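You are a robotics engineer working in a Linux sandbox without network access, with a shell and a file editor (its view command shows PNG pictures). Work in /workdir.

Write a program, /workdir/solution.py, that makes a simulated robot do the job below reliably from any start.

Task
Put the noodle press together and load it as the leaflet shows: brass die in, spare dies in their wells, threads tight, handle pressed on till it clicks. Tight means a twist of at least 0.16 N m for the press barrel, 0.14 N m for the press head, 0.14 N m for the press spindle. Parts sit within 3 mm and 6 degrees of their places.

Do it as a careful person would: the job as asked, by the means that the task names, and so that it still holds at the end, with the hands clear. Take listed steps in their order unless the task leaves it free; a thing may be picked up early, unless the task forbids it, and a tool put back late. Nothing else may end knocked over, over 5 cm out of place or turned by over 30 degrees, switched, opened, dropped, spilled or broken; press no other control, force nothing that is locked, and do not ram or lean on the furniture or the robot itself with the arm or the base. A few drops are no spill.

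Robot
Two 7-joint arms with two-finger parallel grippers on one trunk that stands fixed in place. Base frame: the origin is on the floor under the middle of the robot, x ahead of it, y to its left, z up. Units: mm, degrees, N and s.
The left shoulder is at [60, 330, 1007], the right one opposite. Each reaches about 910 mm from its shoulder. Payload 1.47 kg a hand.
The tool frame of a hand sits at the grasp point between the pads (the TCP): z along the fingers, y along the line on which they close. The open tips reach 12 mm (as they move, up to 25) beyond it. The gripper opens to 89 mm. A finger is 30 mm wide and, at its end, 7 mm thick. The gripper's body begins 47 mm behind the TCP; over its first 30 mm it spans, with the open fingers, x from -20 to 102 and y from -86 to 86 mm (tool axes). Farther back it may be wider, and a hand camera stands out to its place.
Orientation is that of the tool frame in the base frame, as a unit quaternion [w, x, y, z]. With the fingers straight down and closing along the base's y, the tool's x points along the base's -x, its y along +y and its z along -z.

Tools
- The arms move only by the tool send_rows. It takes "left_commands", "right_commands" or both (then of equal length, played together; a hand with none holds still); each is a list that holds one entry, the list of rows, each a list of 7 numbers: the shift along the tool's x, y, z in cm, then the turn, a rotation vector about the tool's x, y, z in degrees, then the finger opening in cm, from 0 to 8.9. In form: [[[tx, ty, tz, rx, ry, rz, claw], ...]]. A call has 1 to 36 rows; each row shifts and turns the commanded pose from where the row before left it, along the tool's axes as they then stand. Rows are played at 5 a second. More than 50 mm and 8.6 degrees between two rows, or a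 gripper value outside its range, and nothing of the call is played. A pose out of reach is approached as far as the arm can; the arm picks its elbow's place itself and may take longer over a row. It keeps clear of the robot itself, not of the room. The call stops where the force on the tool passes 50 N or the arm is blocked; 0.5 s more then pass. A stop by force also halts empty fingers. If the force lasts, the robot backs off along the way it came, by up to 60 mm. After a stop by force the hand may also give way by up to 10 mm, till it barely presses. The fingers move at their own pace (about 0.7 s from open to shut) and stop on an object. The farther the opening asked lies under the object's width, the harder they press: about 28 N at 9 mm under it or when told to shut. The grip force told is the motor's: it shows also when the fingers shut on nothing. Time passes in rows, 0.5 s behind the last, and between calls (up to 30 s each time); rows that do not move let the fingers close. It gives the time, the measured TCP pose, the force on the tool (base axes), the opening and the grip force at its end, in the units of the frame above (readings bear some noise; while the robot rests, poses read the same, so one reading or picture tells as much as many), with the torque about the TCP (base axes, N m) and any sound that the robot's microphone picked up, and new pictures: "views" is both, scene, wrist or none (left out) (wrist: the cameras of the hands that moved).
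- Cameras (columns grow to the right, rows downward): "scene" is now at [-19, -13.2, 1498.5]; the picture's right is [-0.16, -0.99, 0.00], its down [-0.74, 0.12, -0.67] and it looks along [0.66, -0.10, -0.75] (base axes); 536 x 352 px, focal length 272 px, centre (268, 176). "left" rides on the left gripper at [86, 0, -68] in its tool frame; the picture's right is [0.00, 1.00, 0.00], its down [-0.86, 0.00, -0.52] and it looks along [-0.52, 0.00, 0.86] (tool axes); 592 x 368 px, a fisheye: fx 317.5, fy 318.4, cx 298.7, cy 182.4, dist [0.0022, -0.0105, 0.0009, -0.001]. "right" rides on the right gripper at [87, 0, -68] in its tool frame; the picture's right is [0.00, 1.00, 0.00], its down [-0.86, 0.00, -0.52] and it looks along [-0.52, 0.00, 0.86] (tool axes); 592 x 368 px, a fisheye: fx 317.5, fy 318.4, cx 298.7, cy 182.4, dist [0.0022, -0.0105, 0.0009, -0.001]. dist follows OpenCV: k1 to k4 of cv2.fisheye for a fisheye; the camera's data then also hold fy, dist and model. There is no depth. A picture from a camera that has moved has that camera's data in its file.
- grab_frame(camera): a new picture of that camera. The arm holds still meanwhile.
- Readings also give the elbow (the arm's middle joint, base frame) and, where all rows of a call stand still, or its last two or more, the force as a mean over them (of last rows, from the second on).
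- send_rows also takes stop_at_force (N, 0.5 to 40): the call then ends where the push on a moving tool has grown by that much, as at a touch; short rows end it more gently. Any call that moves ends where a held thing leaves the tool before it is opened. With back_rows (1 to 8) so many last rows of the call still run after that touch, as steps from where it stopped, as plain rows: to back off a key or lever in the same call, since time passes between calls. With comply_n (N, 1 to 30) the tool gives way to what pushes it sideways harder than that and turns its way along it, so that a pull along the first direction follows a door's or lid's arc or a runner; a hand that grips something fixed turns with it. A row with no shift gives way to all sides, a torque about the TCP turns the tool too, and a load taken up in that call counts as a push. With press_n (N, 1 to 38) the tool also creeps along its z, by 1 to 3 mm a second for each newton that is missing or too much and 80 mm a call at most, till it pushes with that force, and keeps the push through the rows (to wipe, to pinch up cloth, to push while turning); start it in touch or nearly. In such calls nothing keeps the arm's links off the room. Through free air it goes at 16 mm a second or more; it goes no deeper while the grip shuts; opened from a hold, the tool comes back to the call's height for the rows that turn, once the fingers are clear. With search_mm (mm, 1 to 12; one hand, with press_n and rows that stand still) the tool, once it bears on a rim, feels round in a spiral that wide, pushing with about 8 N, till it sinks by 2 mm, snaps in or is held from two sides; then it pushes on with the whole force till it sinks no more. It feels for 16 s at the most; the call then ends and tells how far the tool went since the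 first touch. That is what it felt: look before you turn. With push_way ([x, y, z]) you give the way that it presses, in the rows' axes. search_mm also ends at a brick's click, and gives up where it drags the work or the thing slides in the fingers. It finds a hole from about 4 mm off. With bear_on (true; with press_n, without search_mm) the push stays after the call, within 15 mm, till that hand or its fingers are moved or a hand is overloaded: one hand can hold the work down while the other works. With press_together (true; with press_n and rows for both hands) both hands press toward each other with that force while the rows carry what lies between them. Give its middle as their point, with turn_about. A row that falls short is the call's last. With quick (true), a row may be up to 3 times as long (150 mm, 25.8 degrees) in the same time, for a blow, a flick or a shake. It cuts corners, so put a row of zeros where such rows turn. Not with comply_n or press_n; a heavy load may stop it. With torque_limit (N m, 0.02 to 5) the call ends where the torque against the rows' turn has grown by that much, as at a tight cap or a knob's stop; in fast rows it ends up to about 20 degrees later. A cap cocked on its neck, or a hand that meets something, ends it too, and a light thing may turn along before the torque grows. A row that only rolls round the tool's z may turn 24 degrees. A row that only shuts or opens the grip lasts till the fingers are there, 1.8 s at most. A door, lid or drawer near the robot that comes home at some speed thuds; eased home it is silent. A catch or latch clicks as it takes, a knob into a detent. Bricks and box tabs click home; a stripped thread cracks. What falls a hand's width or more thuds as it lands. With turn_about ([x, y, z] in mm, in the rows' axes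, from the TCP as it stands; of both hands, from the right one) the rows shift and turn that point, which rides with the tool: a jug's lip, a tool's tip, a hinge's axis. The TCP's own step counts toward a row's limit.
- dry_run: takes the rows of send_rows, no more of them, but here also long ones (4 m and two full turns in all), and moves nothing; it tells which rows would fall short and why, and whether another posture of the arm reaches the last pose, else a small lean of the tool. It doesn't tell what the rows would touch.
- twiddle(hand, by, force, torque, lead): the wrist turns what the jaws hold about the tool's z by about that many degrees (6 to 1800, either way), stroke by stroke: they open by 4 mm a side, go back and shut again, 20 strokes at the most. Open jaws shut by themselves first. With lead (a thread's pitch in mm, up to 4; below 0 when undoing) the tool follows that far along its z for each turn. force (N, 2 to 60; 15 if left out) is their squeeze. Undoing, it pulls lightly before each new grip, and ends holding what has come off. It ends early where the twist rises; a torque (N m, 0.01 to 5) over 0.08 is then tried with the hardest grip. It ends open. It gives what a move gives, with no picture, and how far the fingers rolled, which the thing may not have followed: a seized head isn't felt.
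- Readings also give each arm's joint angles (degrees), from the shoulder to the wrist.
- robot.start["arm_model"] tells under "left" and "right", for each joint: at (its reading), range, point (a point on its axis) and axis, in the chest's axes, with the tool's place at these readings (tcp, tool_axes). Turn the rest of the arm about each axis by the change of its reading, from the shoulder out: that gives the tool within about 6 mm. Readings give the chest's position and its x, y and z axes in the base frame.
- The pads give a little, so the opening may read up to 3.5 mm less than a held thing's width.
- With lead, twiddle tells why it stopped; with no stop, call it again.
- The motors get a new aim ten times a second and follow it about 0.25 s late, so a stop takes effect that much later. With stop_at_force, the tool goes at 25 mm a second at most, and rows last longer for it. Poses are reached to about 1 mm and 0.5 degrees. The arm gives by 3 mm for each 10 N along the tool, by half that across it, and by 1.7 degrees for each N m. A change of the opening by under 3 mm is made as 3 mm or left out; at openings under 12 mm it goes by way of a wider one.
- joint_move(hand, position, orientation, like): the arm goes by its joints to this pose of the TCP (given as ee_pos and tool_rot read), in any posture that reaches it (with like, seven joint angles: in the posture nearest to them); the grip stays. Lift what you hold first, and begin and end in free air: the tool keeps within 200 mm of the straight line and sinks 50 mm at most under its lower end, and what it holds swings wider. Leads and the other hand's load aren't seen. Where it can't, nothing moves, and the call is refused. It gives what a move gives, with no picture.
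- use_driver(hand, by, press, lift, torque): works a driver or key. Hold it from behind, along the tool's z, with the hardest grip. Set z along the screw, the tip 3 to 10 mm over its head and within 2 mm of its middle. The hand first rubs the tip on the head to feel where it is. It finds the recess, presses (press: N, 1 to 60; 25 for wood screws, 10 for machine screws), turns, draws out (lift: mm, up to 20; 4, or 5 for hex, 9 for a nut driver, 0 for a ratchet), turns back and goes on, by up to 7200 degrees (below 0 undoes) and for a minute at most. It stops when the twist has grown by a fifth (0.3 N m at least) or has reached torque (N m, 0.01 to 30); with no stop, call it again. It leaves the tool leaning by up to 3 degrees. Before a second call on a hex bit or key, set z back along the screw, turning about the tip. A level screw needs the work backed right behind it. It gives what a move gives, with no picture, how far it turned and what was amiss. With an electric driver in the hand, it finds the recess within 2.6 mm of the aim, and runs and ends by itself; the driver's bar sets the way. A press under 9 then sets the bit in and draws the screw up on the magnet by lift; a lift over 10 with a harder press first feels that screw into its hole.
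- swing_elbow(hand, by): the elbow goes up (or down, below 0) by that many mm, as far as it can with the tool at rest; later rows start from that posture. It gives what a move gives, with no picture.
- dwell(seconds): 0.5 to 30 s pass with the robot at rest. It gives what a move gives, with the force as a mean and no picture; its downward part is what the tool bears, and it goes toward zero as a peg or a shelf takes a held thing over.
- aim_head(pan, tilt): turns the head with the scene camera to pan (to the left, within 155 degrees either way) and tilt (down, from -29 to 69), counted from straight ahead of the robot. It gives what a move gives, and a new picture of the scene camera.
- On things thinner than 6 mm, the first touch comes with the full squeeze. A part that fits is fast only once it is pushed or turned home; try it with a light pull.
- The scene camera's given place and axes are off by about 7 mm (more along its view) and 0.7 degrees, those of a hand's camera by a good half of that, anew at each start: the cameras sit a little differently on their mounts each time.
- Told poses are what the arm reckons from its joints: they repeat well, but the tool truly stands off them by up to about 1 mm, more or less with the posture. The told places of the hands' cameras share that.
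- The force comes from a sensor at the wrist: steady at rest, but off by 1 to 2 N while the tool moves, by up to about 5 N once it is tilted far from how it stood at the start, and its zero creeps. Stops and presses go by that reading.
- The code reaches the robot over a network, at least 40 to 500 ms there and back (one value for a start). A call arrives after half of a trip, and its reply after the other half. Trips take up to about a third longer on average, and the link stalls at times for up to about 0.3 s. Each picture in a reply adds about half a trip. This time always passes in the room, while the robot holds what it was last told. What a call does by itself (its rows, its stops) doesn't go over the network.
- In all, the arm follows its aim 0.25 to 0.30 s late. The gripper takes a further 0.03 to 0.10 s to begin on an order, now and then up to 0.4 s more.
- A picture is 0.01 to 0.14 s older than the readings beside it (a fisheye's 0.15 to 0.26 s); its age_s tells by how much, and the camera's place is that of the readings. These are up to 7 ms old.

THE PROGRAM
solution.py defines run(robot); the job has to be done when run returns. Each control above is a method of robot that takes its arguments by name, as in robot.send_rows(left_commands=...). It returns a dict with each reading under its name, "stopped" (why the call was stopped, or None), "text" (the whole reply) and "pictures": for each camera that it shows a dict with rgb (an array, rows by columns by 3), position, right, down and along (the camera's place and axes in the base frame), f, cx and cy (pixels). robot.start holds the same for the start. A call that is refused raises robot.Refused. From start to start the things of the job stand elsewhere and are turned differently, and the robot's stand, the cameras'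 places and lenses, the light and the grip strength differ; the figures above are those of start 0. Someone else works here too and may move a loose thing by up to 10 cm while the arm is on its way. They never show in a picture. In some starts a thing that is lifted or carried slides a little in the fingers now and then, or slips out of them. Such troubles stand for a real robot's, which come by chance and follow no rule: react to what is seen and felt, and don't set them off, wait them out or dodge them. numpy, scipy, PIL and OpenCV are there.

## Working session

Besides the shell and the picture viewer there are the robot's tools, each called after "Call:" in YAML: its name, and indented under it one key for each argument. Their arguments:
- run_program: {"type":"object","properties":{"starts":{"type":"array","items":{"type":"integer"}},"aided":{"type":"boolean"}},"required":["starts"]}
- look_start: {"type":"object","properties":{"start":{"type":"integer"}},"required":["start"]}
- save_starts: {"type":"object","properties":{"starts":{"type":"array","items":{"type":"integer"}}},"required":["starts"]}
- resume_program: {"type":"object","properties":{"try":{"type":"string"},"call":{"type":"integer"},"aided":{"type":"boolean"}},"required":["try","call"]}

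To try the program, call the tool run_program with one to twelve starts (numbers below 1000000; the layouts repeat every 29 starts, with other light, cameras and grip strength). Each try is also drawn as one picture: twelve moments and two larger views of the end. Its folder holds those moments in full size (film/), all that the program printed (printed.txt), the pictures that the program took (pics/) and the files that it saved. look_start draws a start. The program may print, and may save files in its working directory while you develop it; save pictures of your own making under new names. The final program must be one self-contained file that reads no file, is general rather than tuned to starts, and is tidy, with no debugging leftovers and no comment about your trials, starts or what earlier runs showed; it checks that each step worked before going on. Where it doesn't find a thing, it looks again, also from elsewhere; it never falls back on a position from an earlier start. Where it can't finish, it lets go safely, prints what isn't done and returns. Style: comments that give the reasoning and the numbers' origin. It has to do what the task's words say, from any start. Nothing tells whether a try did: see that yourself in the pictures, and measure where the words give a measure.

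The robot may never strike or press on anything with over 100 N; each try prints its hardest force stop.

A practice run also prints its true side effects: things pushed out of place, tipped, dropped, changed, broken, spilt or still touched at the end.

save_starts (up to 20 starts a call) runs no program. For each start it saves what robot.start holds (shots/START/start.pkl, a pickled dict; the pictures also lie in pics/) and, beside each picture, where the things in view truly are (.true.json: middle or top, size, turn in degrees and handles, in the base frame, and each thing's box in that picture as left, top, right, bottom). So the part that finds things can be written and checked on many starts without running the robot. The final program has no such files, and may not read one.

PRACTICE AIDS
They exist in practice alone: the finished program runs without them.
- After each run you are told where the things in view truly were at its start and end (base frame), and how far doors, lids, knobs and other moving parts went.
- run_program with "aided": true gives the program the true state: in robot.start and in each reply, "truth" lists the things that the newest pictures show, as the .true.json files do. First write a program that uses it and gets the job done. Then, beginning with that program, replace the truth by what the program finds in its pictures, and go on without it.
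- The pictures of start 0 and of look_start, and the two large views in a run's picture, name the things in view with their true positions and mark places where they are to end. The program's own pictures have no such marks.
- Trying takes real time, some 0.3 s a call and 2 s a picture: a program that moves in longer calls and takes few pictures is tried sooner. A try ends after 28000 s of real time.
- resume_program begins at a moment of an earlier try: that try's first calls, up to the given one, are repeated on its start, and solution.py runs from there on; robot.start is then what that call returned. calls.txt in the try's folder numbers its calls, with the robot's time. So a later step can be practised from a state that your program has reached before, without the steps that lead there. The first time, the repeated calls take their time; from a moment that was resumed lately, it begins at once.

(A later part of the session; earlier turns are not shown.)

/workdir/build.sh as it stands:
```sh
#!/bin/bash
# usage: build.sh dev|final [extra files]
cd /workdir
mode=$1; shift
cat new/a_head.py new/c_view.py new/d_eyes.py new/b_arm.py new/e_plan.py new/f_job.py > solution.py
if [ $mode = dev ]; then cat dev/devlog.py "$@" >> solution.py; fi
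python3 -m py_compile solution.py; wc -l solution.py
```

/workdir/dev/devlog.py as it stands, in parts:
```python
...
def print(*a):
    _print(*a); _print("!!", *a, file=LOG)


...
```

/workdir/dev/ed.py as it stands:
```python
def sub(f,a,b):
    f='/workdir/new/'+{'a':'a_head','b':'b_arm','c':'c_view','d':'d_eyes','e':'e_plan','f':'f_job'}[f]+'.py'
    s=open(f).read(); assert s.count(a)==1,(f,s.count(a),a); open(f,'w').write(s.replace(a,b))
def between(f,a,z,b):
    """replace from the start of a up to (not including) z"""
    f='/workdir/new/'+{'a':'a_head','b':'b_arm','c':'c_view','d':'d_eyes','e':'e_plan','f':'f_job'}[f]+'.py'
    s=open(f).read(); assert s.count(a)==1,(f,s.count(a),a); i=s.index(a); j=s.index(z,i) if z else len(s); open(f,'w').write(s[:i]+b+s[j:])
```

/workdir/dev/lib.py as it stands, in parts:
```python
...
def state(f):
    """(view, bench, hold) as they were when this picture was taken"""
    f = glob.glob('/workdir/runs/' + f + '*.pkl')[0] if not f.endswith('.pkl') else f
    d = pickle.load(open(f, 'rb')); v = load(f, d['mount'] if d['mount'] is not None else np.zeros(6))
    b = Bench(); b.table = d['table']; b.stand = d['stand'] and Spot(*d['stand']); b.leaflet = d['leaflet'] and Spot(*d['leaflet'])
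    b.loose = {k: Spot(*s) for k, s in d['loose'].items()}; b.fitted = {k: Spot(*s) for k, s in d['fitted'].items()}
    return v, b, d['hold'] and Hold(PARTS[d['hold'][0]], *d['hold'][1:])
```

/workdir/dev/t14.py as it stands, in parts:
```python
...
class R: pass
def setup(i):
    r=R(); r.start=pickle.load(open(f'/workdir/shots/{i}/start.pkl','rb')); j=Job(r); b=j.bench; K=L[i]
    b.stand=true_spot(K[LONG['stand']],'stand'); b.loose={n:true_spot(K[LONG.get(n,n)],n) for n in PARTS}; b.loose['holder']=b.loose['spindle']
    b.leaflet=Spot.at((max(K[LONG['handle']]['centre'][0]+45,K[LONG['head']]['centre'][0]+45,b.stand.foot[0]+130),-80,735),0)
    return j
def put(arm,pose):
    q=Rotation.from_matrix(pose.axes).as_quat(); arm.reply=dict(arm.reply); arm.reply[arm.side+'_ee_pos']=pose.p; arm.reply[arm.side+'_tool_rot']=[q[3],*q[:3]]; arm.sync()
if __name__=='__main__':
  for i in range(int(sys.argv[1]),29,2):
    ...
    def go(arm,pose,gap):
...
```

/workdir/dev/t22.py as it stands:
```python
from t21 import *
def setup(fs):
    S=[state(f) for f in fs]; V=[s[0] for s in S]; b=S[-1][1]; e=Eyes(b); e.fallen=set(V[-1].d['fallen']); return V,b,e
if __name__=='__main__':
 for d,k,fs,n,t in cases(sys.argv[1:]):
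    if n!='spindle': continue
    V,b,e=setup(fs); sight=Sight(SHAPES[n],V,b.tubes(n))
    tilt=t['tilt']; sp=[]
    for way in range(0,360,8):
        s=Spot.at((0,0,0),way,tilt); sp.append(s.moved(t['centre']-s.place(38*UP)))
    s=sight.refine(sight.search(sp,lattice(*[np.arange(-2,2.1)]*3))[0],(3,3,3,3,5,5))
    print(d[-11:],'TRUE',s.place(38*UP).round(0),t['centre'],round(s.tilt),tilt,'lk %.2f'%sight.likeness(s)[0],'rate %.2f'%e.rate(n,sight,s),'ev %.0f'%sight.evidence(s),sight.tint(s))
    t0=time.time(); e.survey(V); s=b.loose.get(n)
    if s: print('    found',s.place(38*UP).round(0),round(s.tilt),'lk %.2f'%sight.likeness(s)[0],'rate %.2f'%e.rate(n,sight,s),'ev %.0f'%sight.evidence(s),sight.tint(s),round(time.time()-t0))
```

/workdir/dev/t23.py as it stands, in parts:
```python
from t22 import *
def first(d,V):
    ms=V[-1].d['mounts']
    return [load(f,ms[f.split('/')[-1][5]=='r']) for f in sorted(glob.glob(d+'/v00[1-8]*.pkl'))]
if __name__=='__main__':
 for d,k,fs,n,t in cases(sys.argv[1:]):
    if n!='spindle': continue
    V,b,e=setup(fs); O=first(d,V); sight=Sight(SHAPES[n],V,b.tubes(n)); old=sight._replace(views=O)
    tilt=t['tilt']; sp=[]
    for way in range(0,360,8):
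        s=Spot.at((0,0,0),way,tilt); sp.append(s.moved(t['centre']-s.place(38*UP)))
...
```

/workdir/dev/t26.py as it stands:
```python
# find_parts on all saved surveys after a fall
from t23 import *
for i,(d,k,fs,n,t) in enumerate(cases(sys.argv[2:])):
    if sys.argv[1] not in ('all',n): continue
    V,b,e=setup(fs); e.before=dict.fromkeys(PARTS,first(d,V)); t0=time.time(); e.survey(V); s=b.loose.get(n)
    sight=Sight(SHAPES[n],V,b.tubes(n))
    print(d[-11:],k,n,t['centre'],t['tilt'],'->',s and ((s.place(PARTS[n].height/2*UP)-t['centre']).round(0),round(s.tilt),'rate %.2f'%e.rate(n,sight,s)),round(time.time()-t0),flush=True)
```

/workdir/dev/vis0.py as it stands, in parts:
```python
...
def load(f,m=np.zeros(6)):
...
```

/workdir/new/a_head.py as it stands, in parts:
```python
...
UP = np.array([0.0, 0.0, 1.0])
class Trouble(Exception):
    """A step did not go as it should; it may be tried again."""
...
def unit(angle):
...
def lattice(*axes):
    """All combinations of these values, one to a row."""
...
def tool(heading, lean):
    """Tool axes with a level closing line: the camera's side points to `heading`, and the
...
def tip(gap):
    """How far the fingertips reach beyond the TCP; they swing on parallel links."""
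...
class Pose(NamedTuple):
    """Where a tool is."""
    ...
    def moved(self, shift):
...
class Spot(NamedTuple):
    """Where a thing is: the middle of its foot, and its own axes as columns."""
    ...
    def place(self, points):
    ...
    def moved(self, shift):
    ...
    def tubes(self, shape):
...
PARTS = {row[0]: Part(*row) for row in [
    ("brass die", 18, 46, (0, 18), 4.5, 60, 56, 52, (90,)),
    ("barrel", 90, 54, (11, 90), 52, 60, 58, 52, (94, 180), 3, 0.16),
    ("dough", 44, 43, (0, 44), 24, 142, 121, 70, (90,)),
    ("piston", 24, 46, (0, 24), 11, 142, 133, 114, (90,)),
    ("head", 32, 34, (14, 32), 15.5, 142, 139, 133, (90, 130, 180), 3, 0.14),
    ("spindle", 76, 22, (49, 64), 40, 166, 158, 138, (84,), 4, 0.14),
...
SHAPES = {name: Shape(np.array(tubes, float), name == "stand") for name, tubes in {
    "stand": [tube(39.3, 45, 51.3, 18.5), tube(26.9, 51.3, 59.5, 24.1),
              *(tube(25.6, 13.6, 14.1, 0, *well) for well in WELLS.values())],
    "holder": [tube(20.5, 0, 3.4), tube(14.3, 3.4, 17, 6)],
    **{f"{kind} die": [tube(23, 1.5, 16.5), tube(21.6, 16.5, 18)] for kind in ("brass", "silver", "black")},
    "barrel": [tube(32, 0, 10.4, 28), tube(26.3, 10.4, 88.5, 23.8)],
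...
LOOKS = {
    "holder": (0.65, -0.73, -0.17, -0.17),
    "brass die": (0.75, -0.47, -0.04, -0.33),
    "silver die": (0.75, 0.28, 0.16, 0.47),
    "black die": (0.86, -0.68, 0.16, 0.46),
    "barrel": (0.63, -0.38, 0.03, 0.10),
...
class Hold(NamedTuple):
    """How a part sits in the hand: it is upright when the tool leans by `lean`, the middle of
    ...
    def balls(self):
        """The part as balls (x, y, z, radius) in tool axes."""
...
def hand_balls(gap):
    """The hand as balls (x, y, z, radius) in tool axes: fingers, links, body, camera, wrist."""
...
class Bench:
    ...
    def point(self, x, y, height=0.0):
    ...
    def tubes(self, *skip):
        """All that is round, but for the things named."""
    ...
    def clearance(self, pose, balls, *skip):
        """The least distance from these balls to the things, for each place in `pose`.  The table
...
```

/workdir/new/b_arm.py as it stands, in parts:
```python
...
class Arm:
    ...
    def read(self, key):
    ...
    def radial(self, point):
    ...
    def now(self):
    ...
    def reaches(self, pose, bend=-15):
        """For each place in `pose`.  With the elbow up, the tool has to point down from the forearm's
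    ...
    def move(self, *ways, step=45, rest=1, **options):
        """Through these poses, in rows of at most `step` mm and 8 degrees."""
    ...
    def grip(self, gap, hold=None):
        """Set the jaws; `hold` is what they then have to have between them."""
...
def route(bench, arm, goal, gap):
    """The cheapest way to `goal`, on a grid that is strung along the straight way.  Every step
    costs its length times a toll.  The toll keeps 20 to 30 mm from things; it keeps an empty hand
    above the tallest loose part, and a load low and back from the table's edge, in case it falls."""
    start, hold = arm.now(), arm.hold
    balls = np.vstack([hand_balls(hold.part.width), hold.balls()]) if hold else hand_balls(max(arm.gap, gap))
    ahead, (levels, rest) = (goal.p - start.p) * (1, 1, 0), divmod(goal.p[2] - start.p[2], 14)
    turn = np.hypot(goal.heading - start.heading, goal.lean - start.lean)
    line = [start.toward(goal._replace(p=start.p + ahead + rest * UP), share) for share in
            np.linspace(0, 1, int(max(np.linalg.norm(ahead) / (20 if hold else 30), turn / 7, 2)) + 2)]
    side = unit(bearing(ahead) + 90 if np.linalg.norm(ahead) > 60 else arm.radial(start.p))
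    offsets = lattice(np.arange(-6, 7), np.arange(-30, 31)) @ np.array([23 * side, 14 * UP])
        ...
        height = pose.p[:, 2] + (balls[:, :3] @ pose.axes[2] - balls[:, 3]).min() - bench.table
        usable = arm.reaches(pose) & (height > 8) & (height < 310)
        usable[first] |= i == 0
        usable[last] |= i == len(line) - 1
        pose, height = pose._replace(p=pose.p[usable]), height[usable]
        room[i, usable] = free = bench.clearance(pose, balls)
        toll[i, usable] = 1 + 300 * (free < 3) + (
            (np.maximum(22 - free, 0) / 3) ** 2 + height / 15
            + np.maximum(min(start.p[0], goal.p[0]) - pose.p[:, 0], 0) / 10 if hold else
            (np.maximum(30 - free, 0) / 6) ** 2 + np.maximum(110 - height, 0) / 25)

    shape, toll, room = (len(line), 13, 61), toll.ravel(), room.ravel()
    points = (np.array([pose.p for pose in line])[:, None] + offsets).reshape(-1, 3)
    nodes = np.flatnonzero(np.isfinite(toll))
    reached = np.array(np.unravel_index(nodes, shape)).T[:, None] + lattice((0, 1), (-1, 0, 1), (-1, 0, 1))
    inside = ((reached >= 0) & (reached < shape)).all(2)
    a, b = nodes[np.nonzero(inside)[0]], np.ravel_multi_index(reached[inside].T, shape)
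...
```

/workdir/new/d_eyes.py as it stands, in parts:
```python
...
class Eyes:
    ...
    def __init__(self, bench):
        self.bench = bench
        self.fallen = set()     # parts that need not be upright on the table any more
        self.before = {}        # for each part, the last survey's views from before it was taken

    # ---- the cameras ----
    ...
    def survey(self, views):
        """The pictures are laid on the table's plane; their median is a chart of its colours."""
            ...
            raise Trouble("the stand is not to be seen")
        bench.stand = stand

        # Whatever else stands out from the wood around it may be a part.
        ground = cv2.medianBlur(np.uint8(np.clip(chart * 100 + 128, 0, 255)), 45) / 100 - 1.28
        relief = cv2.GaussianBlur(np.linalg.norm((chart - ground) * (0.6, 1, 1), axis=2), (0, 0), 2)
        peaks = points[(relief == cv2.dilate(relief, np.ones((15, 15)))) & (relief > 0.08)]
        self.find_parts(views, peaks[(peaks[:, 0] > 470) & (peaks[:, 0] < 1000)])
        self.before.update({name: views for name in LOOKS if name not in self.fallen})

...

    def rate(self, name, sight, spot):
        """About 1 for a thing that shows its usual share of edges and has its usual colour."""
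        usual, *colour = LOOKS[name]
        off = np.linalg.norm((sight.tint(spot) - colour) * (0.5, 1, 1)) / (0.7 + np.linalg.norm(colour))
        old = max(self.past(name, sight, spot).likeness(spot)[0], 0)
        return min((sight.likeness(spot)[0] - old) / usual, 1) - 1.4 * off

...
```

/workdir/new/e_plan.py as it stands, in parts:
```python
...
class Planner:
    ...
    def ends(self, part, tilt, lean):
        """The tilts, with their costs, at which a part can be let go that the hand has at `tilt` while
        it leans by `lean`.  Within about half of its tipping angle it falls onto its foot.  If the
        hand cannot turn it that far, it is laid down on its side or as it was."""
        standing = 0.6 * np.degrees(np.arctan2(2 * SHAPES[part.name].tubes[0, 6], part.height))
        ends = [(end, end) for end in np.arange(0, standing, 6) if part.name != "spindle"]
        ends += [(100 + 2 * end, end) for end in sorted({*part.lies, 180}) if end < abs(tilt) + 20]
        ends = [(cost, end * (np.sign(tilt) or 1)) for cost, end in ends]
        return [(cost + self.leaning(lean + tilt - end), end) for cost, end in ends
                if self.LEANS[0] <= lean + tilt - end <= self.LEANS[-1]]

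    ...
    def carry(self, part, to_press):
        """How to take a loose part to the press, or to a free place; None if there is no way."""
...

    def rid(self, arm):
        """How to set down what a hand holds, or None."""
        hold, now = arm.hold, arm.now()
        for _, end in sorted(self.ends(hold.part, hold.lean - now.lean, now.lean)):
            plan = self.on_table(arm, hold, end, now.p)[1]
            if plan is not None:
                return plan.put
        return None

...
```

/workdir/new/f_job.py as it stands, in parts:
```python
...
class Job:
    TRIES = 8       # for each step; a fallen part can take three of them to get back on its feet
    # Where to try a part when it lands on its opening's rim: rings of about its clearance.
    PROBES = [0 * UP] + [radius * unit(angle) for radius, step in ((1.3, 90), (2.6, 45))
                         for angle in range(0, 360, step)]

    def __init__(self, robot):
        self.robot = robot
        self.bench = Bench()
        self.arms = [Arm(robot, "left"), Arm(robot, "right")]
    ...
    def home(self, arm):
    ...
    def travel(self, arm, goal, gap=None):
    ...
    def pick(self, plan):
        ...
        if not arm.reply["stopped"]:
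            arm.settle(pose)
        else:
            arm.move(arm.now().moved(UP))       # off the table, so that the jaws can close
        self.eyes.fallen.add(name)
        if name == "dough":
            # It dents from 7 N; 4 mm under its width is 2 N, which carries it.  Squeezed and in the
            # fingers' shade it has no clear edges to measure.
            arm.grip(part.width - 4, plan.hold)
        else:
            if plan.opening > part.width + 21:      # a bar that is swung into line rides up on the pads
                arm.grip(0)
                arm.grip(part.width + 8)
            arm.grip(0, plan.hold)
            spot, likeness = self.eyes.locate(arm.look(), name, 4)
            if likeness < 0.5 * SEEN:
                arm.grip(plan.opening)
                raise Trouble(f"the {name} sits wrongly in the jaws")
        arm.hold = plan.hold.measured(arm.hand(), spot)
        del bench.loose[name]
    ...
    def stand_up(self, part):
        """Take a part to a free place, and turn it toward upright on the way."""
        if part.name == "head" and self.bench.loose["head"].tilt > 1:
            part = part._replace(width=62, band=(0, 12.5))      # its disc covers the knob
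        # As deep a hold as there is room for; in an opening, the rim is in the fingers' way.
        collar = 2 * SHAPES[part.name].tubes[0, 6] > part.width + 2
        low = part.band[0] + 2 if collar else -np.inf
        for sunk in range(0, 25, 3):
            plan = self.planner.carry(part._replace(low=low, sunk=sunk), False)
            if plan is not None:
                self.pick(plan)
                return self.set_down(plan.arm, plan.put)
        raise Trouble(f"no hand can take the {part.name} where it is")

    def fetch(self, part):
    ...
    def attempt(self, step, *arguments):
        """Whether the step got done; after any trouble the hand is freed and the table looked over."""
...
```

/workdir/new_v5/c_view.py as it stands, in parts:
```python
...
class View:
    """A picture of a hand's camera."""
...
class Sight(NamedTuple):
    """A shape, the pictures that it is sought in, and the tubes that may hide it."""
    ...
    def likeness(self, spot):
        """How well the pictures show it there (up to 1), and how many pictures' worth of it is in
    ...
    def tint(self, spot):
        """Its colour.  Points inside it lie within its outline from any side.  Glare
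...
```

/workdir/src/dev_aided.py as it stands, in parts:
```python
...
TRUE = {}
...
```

```bash
cd /workdir && cat > /tmp/e4.py <<'EOF'
exec(open('dev/ed.py').read())
sub('a','139, 133, (90, 130, 180), 3','139, 133, (129, 180), 3')
sub('e','if end < abs(tilt) + 20]','if end < max(abs(tilt) + 20, 100)]')
sub('f','''            arm.grip(part.width - 4, plan.hold)
''','''            arm.grip(part.width - 4, plan.hold)
            if arm.read("finger_force") < 1.6:      # the jaws' least step adds about 2.5 N
                arm.grip(part.width - 7, plan.hold)
''')
sub('b','''above the tallest loose part, and a load low and back from the table's edge, in case it falls."""''',
 '''above the tallest loose part.  A load may fall: it is kept low, off the table's edge and within reach."""''')
sub('b','''            + np.maximum(min(start.p[0], goal.p[0]) - pose.p[:, 0], 0) / 10 if hold else''',
'''            + np.abs(pose.p[:, 0] - np.clip(pose.p[:, 0], min(start.p[0], goal.p[0], 650), 700)) / 12 if hold else''')
sub('e','''    def rid(self, arm):''','''    def shove(self, part):
        """How the shut fingertips can push a part over the table, to more room and nearer the robot:
        the arm, its pose behind the part and the shift; or None."""
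        bench, spot, options = self.bench, self.bench.loose[part.name], []
        middle, body = spot.place(SHAPES[part.name].middle), Hold(part, spot.tilt, np.zeros(3))
        for arm, way in product(self.arms, range(0, 360, 15)):
            shifts = np.arange(0, 131, 10)[:, None] * unit(way)
            room = bench.clearance(Pose(spot.foot + shifts, spot.way, 0), body.balls(), part.name)
            cost = (np.linalg.norm(middle + shifts - arm.shoulder, axis=1) - 2 * np.minimum(room, 40)
                    + 3 * np.maximum(620 - (middle + shifts)[:, 0], 0))
            cost[np.logical_or.accumulate(room < min(room[0], 3) - 1.5)] = np.inf
            if cost.argmin() > 1:
                options.append((cost.min(), arm, unit(way), 10.0 * cost.argmin() + 10))
        fingers = hand_balls(0)
        for (_, arm, way, length), lean in product(sorted(options, key=lambda row: row[0]), range(10, 62, 7)):
            # The lowest place from which they meet the part within 15 mm, and nothing else.
            tips = bench.point(*middle[:2]) + lattice(range(14, 60, 5), range(0, 100, 4)) @ np.array([UP, -way])
            pose = Pose(tips - tip(0) * tool(arm.radial(middle), lean)[:, 2], arm.radial(middle), lean)
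            down, along = ([pose.moved(share * shift) for share in np.linspace(0, 1, 5)]
                           for shift in (60 * UP, length * way))
            good = np.all([arm.reaches(step) for step in down + along], axis=0)
            if good.any():
                good &= bench.clearance(pose.moved(15 * way), fingers) < 0
                good &= np.all([bench.clearance(step, fingers) > 4 for step in down]
                               + [bench.clearance(step, fingers, part.name) > 2 for step in along], axis=0)
            if good.any():
                return arm, pose._replace(p=pose.p[good.argmax()]), length * way
        return None

    def rid(self, arm):''')
sub('f','''        raise Trouble(f"no hand can take the {part.name} where it is")
''','''        self.shove(PARTS[part.name])

    def shove(self, part):
        """Push a part that lies too far out or too close to something to where a hand can take it."""
        plan = self.planner.shove(part)
        if plan is None:
            raise Trouble(f"no hand can take the {part.name} where it is")
        arm, pose, shift = plan
        self.travel(arm, pose.moved(60 * UP), gap=0)
        if arm.move(pose, step=5, stop_at_force=5):
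            raise Trouble(f"the fingers met something on their way down behind the {part.name}")
        arm.move(pose.moved(shift), step=5, stop_at_force=6)
        back = arm.now().moved(-10 * shift / np.linalg.norm(shift))
        self.bench.loose[part.name] = self.bench.loose[part.name].moved((back.p - pose.p) * (1, 1, 0))
        self.eyes.fallen.add(part.name)
        arm.go(back, back.moved(60 * UP), step=12)
''')
EOF
python3 /tmp/e4.py; cat > dev/t30.py <<'EOF'
from t14 import *
def job(f):
    v,b,h=state(f); j=setup(0); j.bench=j.planner.bench=j.eyes.bench=b; return j,v
if __name__=='__main__':
  for f,n,upd in (('061_start48/v040','barrel',0),('061_start52/v054','barrel',0),('061_start54/v118','spindle',0)):
    j,v=job(f); b=j.bench; t0=time.time(); s=b.loose[n]; print(f,s.foot,s.way,s.tilt)
    for k in range(3):
        for a in j.arms: put(a,j.home(a))
        got=None
        for sunk in range(0,25,3):
            got=j.planner.carry(PARTS[n]._replace(low=13 if n=='barrel' else -np.inf,sunk=sunk),False)
            if got: break
        if got: print('  plan',sunk,got.arm.side,got.hold.lean,got.tilt,got.put); break
        r=j.planner.shove(PARTS[n]); print('  ',r and (r[0].side,r[1],r[2]),time.time()-t0)
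        if not r: break
        b.loose[n]=b.loose[n].moved(r[2]*(1-10/np.linalg.norm(r[2])))
EOF
cd dev; export OMP_NUM_THREADS=1 OPENBLAS_NUM_THREADS=1; python3 t30.py
```

```text
061_start48/v040 [859.46  97.25 767.7 ] -81.90054180925199 94.0
   None 21.589257955551147
061_start52/v054 [795.02  40.87 767.98] -83.5377339983909 94.0
   ('left', Pose(p=array([771.83, -59.59, 800.  ]), heading=np.float64(-24.239270698643054), lean=31), array([ 36.23, 135.23,   0.  ])) 20.21012568473816
   ('left', Pose(p=array([856.95,  60.7 , 803.29]), heading=np.float64(-15.018435959305945), lean=38), array([-70.  , 121.24,   0.  ])) 40.28410601615906
  plan 0 left -107 -94 Pose(p=array([598.83, 357.68, 769.07]), heading=np.float64(63.17315151446298), lean=np.int64(-13))
061_start54/v118 [ 715.21 -344.61  738.69] -22.842464076730266 63.37593042923385
  plan 0 right 73 63 Pose(p=array([ 586.86, -435.96,  763.38]), heading=np.float64(-129.46961693937524), lean=np.int64(-11))
```

```bash
cd /workdir/dev; export OMP_NUM_THREADS=1 OPENBLAS_NUM_THREADS=1; cat > t31.py <<'EOF'
from t30 import *
j,v=job('061_start48/v040'); bench=b=j.bench; print(b.leaflet, {k:s.foot for k,s in b.loose.items()})
part=PARTS['barrel']; spot=b.loose['barrel']; middle, body = spot.place(SHAPES[part.name].middle), Hold(part, spot.tilt, np.zeros(3))
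arm=j.arms[0]; fingers=hand_balls(0)
for w in range(0,360,15):
    way=unit(w); shifts = np.arange(0, 131, 10)[:, None] * way
    room = bench.clearance(Pose(spot.foot + shifts, spot.way, 0), body.balls(), part.name)
    out=[]
    for lean in (45,52,59):
        tips = bench.point(*middle[:2]) + lattice(range(14, 60, 5), range(0, 100, 4)) @ np.array([UP, -way])
        pose = Pose(tips - tip(0) * tool(arm.radial(middle), lean)[:, 2], arm.radial(middle), lean)
        a=arm.reaches(pose)&arm.reaches(pose.moved(60*UP)); c=a&(bench.clearance(pose.moved(15 * way), fingers) < 0); d=c&(bench.clearance(pose,fingers)>4); e=d&(bench.clearance(pose.moved(30*UP),fingers)>4)
        out.append((a.sum(),c.sum(),d.sum(),e.sum()))
    print(w,room[::3].round(),np.array(out).ravel())
EOF
python3 t31.py
```

```text
Spot(foot=array([895.  , -93.  , 734.55]), axes=array([[ 0.99, -0.16,  0.  ],
       [ 0.16,  0.99,  0.  ],
       [ 0.  ,  0.  ,  1.  ]])) {'handle': array([ 768.44, -269.26,  734.55]), 'head': array([708.99, 141.81, 734.55]), 'black die': array([625.83, 237.71, 734.55]), 'dough': array([ 689.93, -244.45,  734.55]), 'holder': array([ 765.14, -365.24,  734.55]), 'silver die': array([ 543.03, -289.63,  734.55]), 'piston': array([ 575.77, -394.68,  734.55]), 'spindle': array([ 765.17, -365.32,  734.55]), 'barrel': array([859.46,  97.25, 767.7 ])}
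0 [ -15.  -43.  -66.  -94. -122.] [250 116  27  27 117 102  17  17   0   0   0   0]
15 [ -15.  -39.  -67.  -95. -105.] [250 114  26  26 135 109  23  23   0   0   0   0]
30 [-15. -37. -63. -84. -74.] [250 121  25  25 178 118  27  27   0   0   0   0]
45 [-15. -33. -56. -64. -47.] [250 130  24  24 250 128  24  24   0   0   0   0]
60 [-15. -28. -46. -47. -24.] [250 153  22  22 250 152  21  21   0   0   0   0]
75 [-15. -22. -34. -34.  -7.] [250 177  19  19 250 180  21  21  62   1   1   1]
90 [-15. -15. -19. -24.   1.] [148 148   1   1 206 195  17  17 151 126  22  22]
105 [-15. -11.  -5.  -2.   3.] [ 95  95   0   0 133 133   0   0 100 100   0   0]
120 [-15.  -5.  10.  20.  30.] [ 72  72   0   0 103 103   0   0  76  76   0   0]
135 [-15.   1.  18.  30.  20.] [62 62  0  0 88 88  0  0 64 64  0  0]
150 [-15.   7.  29.  18.  -4.] [57 57  0  0 81 81  0  0 62 62  0  0]
165 [-15.  11.  16.  10. -10.] [56 55  0  0 80 80  0  0 60 60  0  0]
180 [-15.  13.  10.  -9.  -9.] [59 58  0  0 84 83  0  0 63 63  0  0]
195 [-15.  13.  15.  -7.  -9.] [67 66  0  0 94 93  0  0 70 70  0  0]
210 [-15.  11.  24.   5.  -9.] [ 81  80   0   0 117 116   0   0  88  88   0   0]
225 [-15.   8.  24.  -1.  -9.] [116 115   0   0 165 165   0   0 123 123   0   0]
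240 [-15.   2.  20.  12.   8.] [214 214   0   0 250 250   0   0 138 138   0   0]
255 [-15.  -4.   8.  19.  31.] [250 250  10  10 250 249  10  10   0   0   0   0]
270 [-15. -11.  -6.  -2.   2.] [250 199  19  19 250 192  18  18   0   0   0   0]
285 [-15. -18. -21. -24. -27.] [250 178  28  28 215 176  28  28   0   0   0   0]
300 [-15. -25. -35. -46. -56.] [250 185  26  26 150 149   6   6   0   0   0   0]
315 [-15. -32. -48. -65. -82.] [250 185  22  22 124 123   2   2   0   0   0   0]
330 [ -15.  -37.  -59.  -81. -103.] [250 146  16  16 112 104   0   0   0   0   0   0]
345 [ -15.  -41.  -66.  -88. -114.] [250 120  24  24 111  99  10  10   0   0   0   0]
```

```bash
cd /workdir && cat > /tmp/e5.py <<'EOF'
exec(open('dev/ed.py').read())
between('e','''        for arm, way in product(self.arms, range(0, 360, 15)):
            shifts''','''        fingers = hand_balls(0)''','''        for way in map(unit, range(0, 360, 15)):
            shifts = np.arange(0, 121, 10)[:, None] * way
            room = bench.clearance(Pose(spot.foot + shifts, spot.way, 0), body.balls(), part.name)
            cost = (np.min([np.linalg.norm(middle + shifts - arm.shoulder, axis=1) for arm in self.arms], axis=0)
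                    - 2 * np.minimum(room, 40) + 3 * np.maximum(620 - (middle + shifts)[:, 0], 0))
            cost[np.logical_or.accumulate(room < min(room[0], 3) - 1.5)] = np.inf
            options += [(cost[i], arm, way, 10 * i + 10) for i in (3, 6, 9, 12) for arm in self.arms
                        if cost[i] < cost[0] - 10]
''')
EOF
python3 /tmp/e5.py; cd dev; sed -i 's/range(3):/range(6):/' t30.py; export OMP_NUM_THREADS=1 OPENBLAS_NUM_THREADS=1; python3 t30.py
```

```text
061_start48/v040 [859.46  97.25 767.7 ] -81.90054180925199 94.0
   ('left', Pose(p=array([849.16, 127.22, 801.01]), heading=np.float64(-18.94846319922673), lean=45), array([  -0., -130.,    0.])) 27.024536609649658
   ('right', Pose(p=array([ 883.08, -130.77,  786.01]), heading=np.float64(18.107940845755778), lean=45), array([-65.  , 112.58,   0.  ])) 48.78418827056885
   ('left', Pose(p=array([813.27, -38.11, 783.01]), heading=np.float64(-21.431097536499088), lean=38), array([-33.65, 125.57,   0.  ])) 68.54467988014221
  plan 0 left -122 -94 Pose(p=array([601.59, 393.63, 772.7 ]), heading=np.float64(66.33492567110241), lean=np.int64(-28))
061_start52/v054 [795.02  40.87 767.98] -83.5377339983909 94.0
   ('left', Pose(p=array([770.39, -28.95, 810.  ]), heading=np.float64(-24.239270698643054), lean=31), array([ 65.  , 112.58,   0.  ])) 20.1914701461792
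   ('left', Pose(p=array([861.84,  36.19, 801.29]), heading=np.float64(-15.988098758947427), lean=45), array([-33.65, 125.57,   0.  ])) 40.84964370727539
   ('left', Pose(p=array([871.77, 186.69, 795.  ]), heading=np.float64(-8.379899986027967), lean=31), array([-112.58,   65.  ,    0.  ])) 60.75954508781433
  plan 0 left 69 94 Pose(p=array([599.86, 360.61, 798.54]), heading=np.float64(-76.82684848553703), lean=np.float64(51.0))
061_start54/v118 [ 715.21 -344.61  738.69] -22.842464076730266 63.37593042923385
  plan 0 right 73 63 Pose(p=array([ 586.86, -435.96,  763.38]), heading=np.float64(-129.46961693937524), lean=np.int64(-11))
```

```bash
cd /workdir && cat > dev/x4.py <<'EOF'


# ======== resume shim (practice only) ========
def run(robot):
    import glob
    key = round(float(robot.start["t"]))
    cases = pickle.load(open("/workdir/dev/cases.pkl", "rb"))
    f, names = min(cases, key=lambda c: abs(c[0] - key))[1:]
    d = pickle.load(open(f, "rb"))
    if "arm_model" not in robot.start:
        robot.start["arm_model"] = pickle.load(open("/workdir/shots/0/start.pkl", "rb"))["arm_model"]
    j = Job(robot); b = j.bench
    TRUE.update(d["known"])
    b.table, b.stand, b.leaflet = d["table"], Spot(*d["stand"]), d["leaflet"] and Spot(*d["leaflet"])
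    b.loose = {k: Spot(*s) for k, s in d["loose"].items()}; b.fitted = {k: Spot(*s) for k, s in d["fitted"].items()}
    j.eyes.fallen, j.twists, j.tables = set(d["fallen"]), d["twists"], d["tables"]
    for a, m in zip(j.arms, d["mounts"]): a.mount = m
    j.busy = j.arms[d["side"] == "right"]
    first = []
    for g in sorted(glob.glob(os.path.dirname(f) + "/v00[1-8]*.pkl")):
        e = pickle.load(open(g, "rb")); pic = dict(e["pic"]); pic["rgb"] = cv2.imread(g[:-3] + "png")[..., ::-1]
        first.append(View(pic, e["tcp"][0], e["gap"], d["mounts"][e["side"] == "right"]))
    j.eyes.before = dict.fromkeys(PARTS, first)
    j.troubled = True
    for name in names:
        part = PARTS[name]
        step = j.screw_on if part.pitch else j.fit_handle if name == "handle" else j.set_in
        print(name, j.attempt(step, part))
    j.attempt(j.park)
EOF
cat > dev/case.py <<'EOF'
# case.py RUN VIEW name... : registers a resume case, prints the call number
import sys,glob,pickle,os
run,v,names=sys.argv[1],int(sys.argv[2]),sys.argv[3:]
g=[l.split() for l in open(f'/workdir/runs/{run}/calls.txt') if 'grab_frame' in l][v-1]
p='/workdir/dev/cases.pkl'; C=pickle.load(open(p,'rb')) if os.path.exists(p) else []
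t=round(float(g[1])); C=[c for c in C if abs(c[0]-t)>2]+[(t,glob.glob(f'/workdir/runs/{run}/v{v:03d}*.pkl')[0],names)]
pickle.dump(C,open(p,'wb')); print(run,'call',g[0],'t',t)
EOF
python3 dev/case.py 061_start48 36 barrel; python3 dev/case.py 061_start52 50 barrel; python3 dev/case.py 061_start53 118 head; python3 dev/case.py 061_start54 103 spindle; python3 dev/case.py 056_start48 130 handle; ./build.sh dev dev/x4.py
```

```text
061_start48 call 98 t 189
061_start52 call 138 t 252
061_start53 call 376 t 739
061_start54 call 405 t 904
056_start48 call 607 t 1418
1976 solution.py
```

Call:
resume_program:
  try: "061_start48"
  call: 98
  aided: true

```text
start 48: the program ran to its end; ended at 703 s after 152 calls; force stops 0; side effects: none; picture: runs/062_start48/film.png
truly, at the start (base frame, mm): noodle press stand middle [685.0, -52.0, 765.0], turned -114.0 degrees; brass die middle [577.0, 116.0, 744.0], turned -91.0 degrees; dough roll middle [690.0, -244.0, 757.0], turned -74.0 degrees; press piston middle [575.0, -395.0, 747.0], turned -83.0 degrees; silver die middle [543.0, -289.0, 744.0], turned -105.0 degrees; black die middle [625.0, 238.0, 744.0], turned -82.0 degrees; press barrel middle [797.0, 244.0, 780.0], turned -120.0 degrees; press head middle [709.0, 142.0, 751.0], turned -90.0 degrees; press spindle middle [765.0, -365.0, 773.0], turned -90.0 degrees; press handle middle [768.0, -269.0, 745.0], turned -75.0 degrees
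truly, at the end (base frame, mm): noodle press stand middle [685.0, -52.0, 765.0], turned -114.0 degrees; brass die middle [685.0, -52.0, 796.0], turned -112.0 degrees; dough roll middle [690.0, -244.0, 757.0], turned -74.0 degrees; press piston middle [575.0, -395.0, 747.0], turned -83.0 degrees; silver die middle [543.0, -289.0, 744.0], turned -105.0 degrees; black die middle [625.0, 238.0, 744.0], turned -82.0 degrees; press barrel middle [685.0, -52.0, 832.0], turned 125.0 degrees; press head middle [709.0, 142.0, 751.0], turned -90.0 degrees; press spindle middle [765.0, -365.0, 773.0], turned -90.0 degrees; press handle middle [768.0, -269.0, 745.0], turned -75.0 degrees
barrel True
```

Call:
resume_program:
  try: "061_start52"
  call: 138
  aided: true

```text
start 52: the program ran to its end; ended at 1042 s after 252 calls; force stops 0; side effects: none; picture: runs/063_start52/film.png
truly, at the start (base frame, mm): noodle press stand middle [714.0, -48.0, 765.0], turned -77.0 degrees; brass die middle [582.0, 52.0, 744.0], turned -88.0 degrees; dough roll middle [547.0, -124.0, 757.0], turned -83.0 degrees; press piston middle [692.0, -396.0, 747.0], turned -99.0 degrees; silver die middle [558.0, -244.0, 744.0], turned -125.0 degrees; black die middle [646.0, 220.0, 744.0], turned -120.0 degrees; press barrel middle [811.0, 227.0, 780.0], turned -113.0 degrees; press head middle [753.0, 129.0, 751.0], turned -106.0 degrees; press spindle middle [765.0, -365.0, 773.0], turned -90.0 degrees; press handle middle [743.0, -248.0, 745.0], turned -73.0 degrees
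truly, at the end (base frame, mm): noodle press stand middle [714.0, -48.0, 765.0], turned -77.0 degrees; brass die middle [714.0, -48.0, 796.0], turned -27.0 degrees; dough roll middle [547.0, -124.0, 757.0], turned -83.0 degrees; press piston middle [692.0, -396.0, 747.0], turned -99.0 degrees; silver die middle [558.0, -244.0, 744.0], turned -125.0 degrees; black die middle [646.0, 220.0, 744.0], turned -120.0 degrees; press barrel middle [549.0, 293.0, 780.0], turned -76.0 degrees; press head middle [753.0, 129.0, 751.0], turned -106.0 degrees; press spindle middle [765.0, -365.0, 773.0], turned -90.0 degrees; press handle middle [743.0, -248.0, 745.0], turned -73.0 degrees
Trouble: the barrel is no longer where it was.
Trouble: the barrel is no longer where it was.
Trouble: the barrel is not to be seen.
Trouble: the barrel is not to be seen.
Trouble: the barrel is not to be seen.
Trouble: the barrel is not to be seen.
Trouble: the barrel is not to be seen.
Trouble: the barrel is no longer where it was.
barrel False
```

Call:
resume_program:
  try: "061_start53"
  call: 376
  aided: true

```text
start 53: the program ran to its end; ended at 1084 s after 167 calls; force stops 0; side effects: none; picture: runs/064_start53/film.png
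truly, at the start (base frame, mm): noodle press stand middle [670.0, -47.0, 765.0], turned -91.0 degrees; brass die middle [552.0, 72.0, 744.0], turned -122.0 degrees; dough roll middle [630.0, -209.0, 757.0], turned -82.0 degrees; press piston middle [608.0, -402.0, 747.0], turned -64.0 degrees; silver die middle [581.0, -291.0, 744.0], turned -94.0 degrees; black die middle [591.0, 163.0, 744.0], turned -88.0 degrees; press barrel middle [863.0, 252.0, 780.0], turned -111.0 degrees; press head middle [800.0, 113.0, 751.0], turned -85.0 degrees; press spindle middle [765.0, -365.0, 773.0], turned -90.0 degrees; press handle middle [753.0, -237.0, 745.0], turned -79.0 degrees
truly, at the end (base frame, mm): noodle press stand middle [670.0, -47.0, 765.0], turned -91.0 degrees; silver die middle [581.0, -291.0, 744.0], turned -94.0 degrees; black die middle [591.0, 163.0, 744.0], turned -88.0 degrees; press barrel middle [670.0, -47.0, 832.0], turned -48.0 degrees; press head middle [670.0, -47.0, 885.0], turned 107.0 degrees; press spindle middle [765.0, -365.0, 773.0], turned -90.0 degrees; press handle middle [753.0, -237.0, 745.0], turned -79.0 degrees
Trouble: no free way for the left hand.
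head True
```

Call:
resume_program:
  try: "061_start54"
  call: 405
  aided: true

```text
start 54: the program ran to its end; ended at 1370 s after 182 calls; force stops 0; side effects: none; picture: runs/065_start54/film.png
truly, at the start (base frame, mm): noodle press stand middle [711.0, -49.0, 765.0], turned -93.0 degrees; brass die middle [552.0, -11.0, 744.0], turned -87.0 degrees; dough roll middle [689.0, -251.0, 757.0], turned -85.0 degrees; press piston middle [531.0, -358.0, 747.0], turned -113.0 degrees; silver die middle [692.0, -330.0, 744.0], turned -78.0 degrees; black die middle [565.0, 88.0, 744.0], turned -90.0 degrees; press barrel middle [704.0, 286.0, 780.0], turned -116.0 degrees; press head middle [787.0, 134.0, 751.0], turned -68.0 degrees; press spindle middle [765.0, -365.0, 773.0], turned -90.0 degrees; press handle middle [858.0, -142.0, 745.0], turned -82.0 degrees
truly, at the end (base frame, mm): noodle press stand middle [711.0, -49.0, 765.0], turned -93.0 degrees; silver die middle [692.0, -330.0, 744.0], turned -78.0 degrees; black die middle [540.0, 103.0, 744.0], turned -100.0 degrees; press barrel middle [711.0, -49.0, 833.0], turned 104.0 degrees; press head middle [711.0, -49.0, 885.0], turned -31.0 degrees; press spindle middle [711.0, -49.0, 911.0], turned -47.0 degrees; press handle middle [858.0, -142.0, 745.0], turned -82.0 degrees
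Trouble: the spindle is not to be seen.
spindle True
```

Call:
resume_program:
  try: "056_start48"
  call: 607
  aided: true

```text
start 48: the program ran to its end; ended at 1747 s after 147 calls; force stops 0; side effects: none; picture: runs/066_start48/film.png
truly, at the start (base frame, mm): noodle press stand middle [685.0, -52.0, 765.0], turned -114.0 degrees; brass die middle [577.0, 116.0, 744.0], turned -91.0 degrees; dough roll middle [690.0, -244.0, 757.0], turned -74.0 degrees; press piston middle [575.0, -395.0, 747.0], turned -83.0 degrees; silver die middle [543.0, -289.0, 744.0], turned -105.0 degrees; black die middle [625.0, 238.0, 744.0], turned -82.0 degrees; press barrel middle [797.0, 244.0, 780.0], turned -120.0 degrees; press head middle [709.0, 142.0, 751.0], turned -90.0 degrees; press spindle middle [765.0, -365.0, 773.0], turned -90.0 degrees; press handle middle [768.0, -269.0, 745.0], turned -75.0 degrees
truly, at the end (base frame, mm): noodle press stand middle [685.0, -52.0, 765.0], turned -114.0 degrees; silver die middle [543.0, -289.0, 744.0], turned -105.0 degrees; black die middle [625.0, 238.0, 744.0], turned -82.0 degrees; press barrel middle [685.0, -52.0, 833.0], turned -60.0 degrees; press head middle [685.0, -52.0, 885.0], turned -64.0 degrees; press spindle middle [685.0, -52.0, 911.0], turned 34.0 degrees; press handle middle [685.0, -52.0, 947.0], turned 28.0 degrees
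handle True
```

```bash
cd /workdir; grep -E '^(##|!!|\* plan|\* v.* (study|seated|survey)|   TRUTH|     barrel| shove)' runs/063_start52/log.txt | grep -v NONE | cut -c1-200; echo; grep -E '^(##|!!|\* plan|\* v.* (study|seated|survey)|   TRUTH|     spindle)' runs/065_start54/log.txt | grep -v NONE | cut -c1-200;  echo; grep -E '^(##|!!|\* plan|\* v.* (study|seated|survey)|   TRUTH|     head)' runs/064_start53/log.txt | grep -v NONE | cut -c1-200
```

```text
* v008_l_survey_ survey stand [714.5 -48.5 734.8] err[ 0.5 -0.5 -0.2] leaflet [ 907.0 -210.0  734.8]
     barrel [795.4  40.4 767.3] t94 err[ 0.4 -1.2  0.2] tilt 94/94 way -84/24.0 [35s]
* v011_l_regard_barrel study n3 lk0.62 [795.5  40.2 768.0] err[ 0.6 -1.4  0.8] tilt 94/94 way -84/24.0 [12s]
 shove<stand_up t347 l n13 h-24 l31 d[ 0.5 -0.1  0.1] F[-0.5  0.1 -0.2] Tz0.02 g0.0/22  
 shove<stand_up t354 l n26 h-24 l31 d[0.0 0.0 0.0] F[-1.1 -0.6  0.8] Tz0.00 g0.0/22  the force on the tool changed by as much as was a 
 shove<stand_up t356 l n6 h-24 l31 d[ 0.4 -0.2  0.2] F[-0.3  0.1 -0.5] Tz0.00 g0.0/22  
* v014_l_regard_barrel study n3 lk0.57 [828.5 148.3 768.0] err[ 0.5 -1.2  0.8] tilt 94/94 way -82/25.0 [11s]
 shove<stand_up t396 l n13 h-16 l38 d[-0.6 -0.7  0.6] F[-1.0 -0.4  0.5] Tz-0.01 g0.0/21  
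 shove<stand_up t402 l n26 h-16 l38 d[-0.9 -0.6  0.0] F[-0.5 -0.2 -0.6] Tz0.00 g0.0/21  
 shove<stand_up t405 l n6 h-16 l38 d[-0.6 -0.5  0.4] F[-0.6  0.2 -0.5] Tz0.01 g0.0/21  
!! Trouble: the barrel is no longer where it was.
* v025_r_survey_ survey stand [714.6 -48.5 734.8] err[ 0.6 -0.5 -0.2] leaflet [ 901.0 -180.0  734.8]
     barrel [874.8 238.7 767.5] t94 err[-0.4 -1.3  0.4] tilt 94/94 way -120/-12.0 [34s]
* v028_l_regard_barrel study n3 lk0.50 [875.0 238.6 768.0] err[-0.2 -1.4  0.8] tilt 94/94 way -120/-12.0 [11s]
 shove<stand_up t522 l n12 h-9 l31 d[-0.2  0.1 -0.2] F[-0.5  0.3 -0.5] Tz-0.02 g0.0/20  
 shove<stand_up t528 l n27 h-9 l31 d[-0.5 -0.2  0.5] F[-0.6  0.1 -0.6] Tz0.00 g0.0/21  
 shove<stand_up t530 l n6 h-9 l31 d[-0.2  0.1 -0.0] F[-0.7  0.3 -0.4] Tz-0.02 g0.0/20  
!! Trouble: the barrel is no longer where it was.
* v039_r_survey_ survey stand [714.6 -48.3 734.8] err[ 0.6 -0.3 -0.2] leaflet [ 901.0 -180.0  734.8]
!! Trouble: the barrel is not to be seen.
* v047_l_survey_ survey stand [714.6 -48.5 734.8] err[ 0.6 -0.5 -0.2] leaflet [ 901.0 -177.0  734.8]
!! Trouble: the barrel is not to be seen.
* v055_r_survey_ survey stand [714.6 -48.4 734.8] err[ 0.6 -0.4 -0.2] leaflet [ 901.0 -177.0  734.8]
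!! Trouble: the barrel is not to be seen.
* v063_l_survey_ survey stand [714.5 -48.3 734.8] err[ 0.5 -0.3 -0.2] leaflet [ 901.0 -177.0  734.8]
!! Trouble: the barrel is not to be seen.
* v071_r_survey_ survey stand [714.5 -48.4 734.8] err[ 0.5 -0.4 -0.2] leaflet [ 901.0 -180.0  734.8]
!! Trouble: the barrel is not to be seen.
* v079_l_survey_ survey stand [714.6 -48.6 734.8] err[ 0.6 -0.6 -0.2] leaflet [ 901.0 -180.0  734.8]
     barrel [842.5 257.5 767.8] t94 err[ 0.5 -1.7 -0.3] tilt 94/94 way -116/-25.0 [33s]
* v082_l_regard_barrel study n3 lk0.48 [842.0 258.2 768.0] err[ 0.4 -1.2 -0.2] tilt 94/94 way -116/-25.0 [11s]
 shove<stand_up t913 l n13 h-8 l24 d[ 0.6 -0.1 -0.2] F[-0.5  0.1 -0.4] Tz0.01 g0.0/21  
 shove<stand_up t916 l n26 h-8 l24 d[0.0 0.0 0.0] F[-0.3  0.0 -0.6] Tz0.02 g0.0/21  the force on the tool changed by as much as was a 
 shove<stand_up t918 l n6 h-8 l24 d[ 0.3 -0.1  0.6] F[-0.5  0.3 -0.3] Tz-0.01 g0.0/21  
* v085_l_regard_barrel study n3 lk0.46 [820.1 279.9 768.0] err[ 0.1 -1.0  0.8] tilt 94/94 way -122/-33.0 [12s]
* plan barrel left lean-54 tilt-94 take180 foot[40.9  0.0 35.0] put[601.2 360.1 797.5] h3 l-36 sw0 real1081
!! Trouble: the barrel is no longer where it was.
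!! barrel False
* v099_r_survey_ survey stand [714.5 -48.4 734.8] err[ 0.5 -0.4 -0.2] leaflet [ 901.0 -180.0  734.8]
     barrel [550.1 292.1 735.0] t0 err[ 1.1 -0.9 -0.0] [33s]

* v008_r_survey_ survey stand [710.4 -48.2 733.9] err[-0.6  0.8 -1.1] leaflet [ 904.0 -120.0  733.9]
!! Trouble: the spindle is not to be seen.
* v016_l_survey_ survey stand [710.7 -48.5 733.9] err[-0.3  0.5 -1.1] leaflet [ 904.0 -114.0  733.9]
     spindle [ 713.5 -344.5  740.0] t66 err[-1.3  0.4 -0.5] tilt 66/64 way -22/-109.0
* v019_r_regard_spindle study n3 lk0.50 [ 715.4 -344.5  738.5] err[-0.3  0.4 -0.3] tilt 63/64 way -23/-109.0 [4s]
* plan spindle right lean73 tilt63 take0 foot[-52.0   0.0  34.0] put[ 586.9 -436.0  763.4] h-129 l-11 sw0 real1076
* v025_r_regard_spindle study n3 lk0.44 [ 623.1 -390.5  739.9] err[-1.7  0.2 -1.1] tilt 84/84 way -129/142.0 [4s]
* plan spindle right lean47 tilt84 take0 foot[-37.8   0.0  60.0] put[708.6 -66.4 960.5] h83 l47 sw120 real1126
* plan spindle right lean19 tilt0 take0 foot[-20.9   0.0  65.4] put[710.4 -49.9 960.6] h83 l19 sw120 real1199
!! spindle True

* v008_l_survey_ survey stand [670.6 -46.1 735.3] err[0.6 0.9 0.3] leaflet [ 949.0 -114.0  735.3]
     head [886.6 103.9 766.8] t180 err[-1.4  0.9 -2.2] tilt 180/173 way 0/10.0 [19s]
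   TRUTH MOVED leaflet [1038.0, -68.0, 868.0] [1042.0, -69.0, 868.0] 0
* v011_l_regard_head study n3 lk0.82 [886.7 103.3 765.5] err[ 2.3  2.4 -3.0] tilt 165/173 way 29/10.0 [6s]
* plan head left lean-128 tilt-180 take320 foot[ 4.9  0.0 -0.3] put[603.9 306.0 767.2] h57 l1 sw0 real748
!! Trouble: no free way for the left hand.
* v022_r_survey_ survey stand [670.6 -46.0 735.3] err[0.6 1.0 0.3] leaflet [943.0 -90.0 735.3]
     head [569.2 281.7 765.7] t180 err[-315.8  181.7   -2.3] tilt 180/175 way 0/9.0 [20s]
* v025_l_regard_head study n3 lk0.87 [569.4 281.3 766.8] err[-315.6  181.3   -1.2] tilt 180/175 way 8/9.0 [6s]
* plan head left lean155 tilt180 take230 foot[-2.6  0.0 -2.6] put[604.7 307.1 766.4] h-123 l26 sw0 real853
* v031_l_regard_head study n3 lk0.84 [624.6 285.8 767.6] err[-0.3 -0.5 -0.5] tilt 129/127 way -164/127.0 [6s]
* plan head right lean-74 tilt-129 take180 foot[6.0 0.0 6.8] put[ 605.6 -426.5  762.9] h-49 l-38 sw0 real898
* v037_r_regard_head study n3 lk0.82 [ 595.8 -415.7  735.3] err[-0.2  0.3  0.3] [6s]
* plan head right lean10 tilt0 take160 foot[-7.5  0.0 41.7] put[670.6 -45.9 916.7] h85 l10 sw120 real954
* plan head right lean10 tilt0 take0 foot[-7.5  0.0 41.7] put[670.1 -46.6 916.7] h85 l10 sw120 real1009
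!! head True
```

```bash
cd /workdir && cat > /tmp/e6.py <<'EOF'
exec(open('dev/ed.py').read())
sub('d',"""        self.before = {}        # for each part, the last survey's views from before it was taken
""","""        self.before = {}        # for each part: the last survey's views and spots from before it was taken
""")
between('d','        self.before.update(','    def rate(','''        self.before.update({name: (views, list(bench.loose.values())) for name in LOOKS if name not in self.fallen})

    def past(self, name, sight, spot):
        """A part on its side shows little more than straight lines, as do the label and the table's edge.
        So what could be taken for it before it fell is counted against it, unless a part stood there."""
        views, stood = self.before.get(name, ([], []))
        middle = spot.place(sight.shape.middle)
        bare = all(np.linalg.norm((middle - other.foot)[:2]) > sight.shape.middle[2] + 40 for other in stood)
        return sight._replace(views=views if bare and 45 < spot.tilt < 150 else [])

''')
sub('f','TRIES = 8       # for each step; a fallen part can take three of them','TRIES = 12      # for each step; a fallen part can take several of them')
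EOF
python3 /tmp/e6.py
sed -i 's/j.eyes.before = dict.fromkeys(PARTS, first)/j.eyes.before = dict.fromkeys(PARTS, (first, [Spot(*s) for s in pickle.load(open(glob.glob(os.path.dirname(f) + "\/v009*.pkl")[0], "rb"))["loose"].values()]))/' dev/x4.py
cd dev; cat >> t23.py <<'EOF'
def before(d,V):
    return dict.fromkeys(PARTS,(first(d,V),[Spot(*s) for s in pickle.load(open(glob.glob(d+'/v009*.pkl')[0],'rb'))['loose'].values()]))
EOF
sed -i 's/e.before=dict.fromkeys(PARTS,first(d,V))/e.before=before(d,V)/' t26.py
cat > t32.py <<'EOF'
from t23 import *
for d,d0,k,n in [('063_start52','061_start52',39,'barrel'),('063_start52','061_start52',47,'barrel'),('063_start52','061_start52',55,'barrel'),('065_start54','061_start54',8,'spindle'),('061_start54','061_start54',103,'spindle'),('056_start53','056_start53',166,'silver die'),('056_start53','056_start53',198,'silver die')][int(sys.argv[1])::2]:
    d='/workdir/runs/'+d; fs=[glob.glob(f'{d}/v{j:03d}*.pkl')[0] for j in range(k-7,k+1)]
    V,b,e=setup(fs); b.loose.pop(n,None); e.before=before('/workdir/runs/'+d0,V); e.survey(V); s=b.loose.get(n); t=V[-1].d['known'][n]
    sight=Sight(SHAPES[n],V,b.tubes(n))
    print(d[-11:],k,n,t['centre'],t['tilt'],'->',s and ((s.place(PARTS[n].height/2*UP)-t['centre']).round(0),round(s.tilt),'rate %.2f lk %.2f'%(e.rate(n,sight,s),sight.likeness(s)[0]),sight.tint(s)),flush=True)
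EOF
export OMP_NUM_THREADS=1 OPENBLAS_NUM_THREADS=1; python3 t32.py 0 & python3 t32.py 1; wait
```

```text
063_start52 39 barrel [822.0, 219.0, 765.0] 94 -> (array([ 1., -1., -1.]), 94, 'rate 0.32 lk 0.53', array([-0.01,  0.16,  0.44]))
063_start52 47 barrel [822.0, 219.0, 765.0] 94 -> (array([ 1., -2., -1.]), 94, 'rate 0.33 lk 0.53', array([-0.03,  0.16,  0.43]))
063_start52 55 barrel [822.0, 219.0, 765.0] 94 -> (array([ 0., -2., -0.]), 94, 'rate 0.36 lk 0.54', array([-0.05,  0.16,  0.43]))
065_start54 8 spindle [747.0, -358.0, 756.0] 64 -> (array([-1.,  1., -1.]), 66, 'rate 0.63 lk 0.39', array([0.09, 0.13, 0.4 ]))
056_start53 166 silver die [676.0, -169.0, 751.0] 19 -> (array([ 0., -2., -7.]), 0, 'rate 0.38 lk 0.47', array([-0.15,  0.19,  0.46]))
061_start54 103 spindle [747.0, -358.0, 756.0] 64 -> (array([-1.,  0., -1.]), 66, 'rate 0.64 lk 0.40', array([0.08, 0.14, 0.42]))
056_start53 198 silver die [676.0, -169.0, 751.0] 19 -> (array([ 0., -1., -7.]), 0, 'rate 0.40 lk 0.50', array([-0.19,  0.2 ,  0.45]))
```

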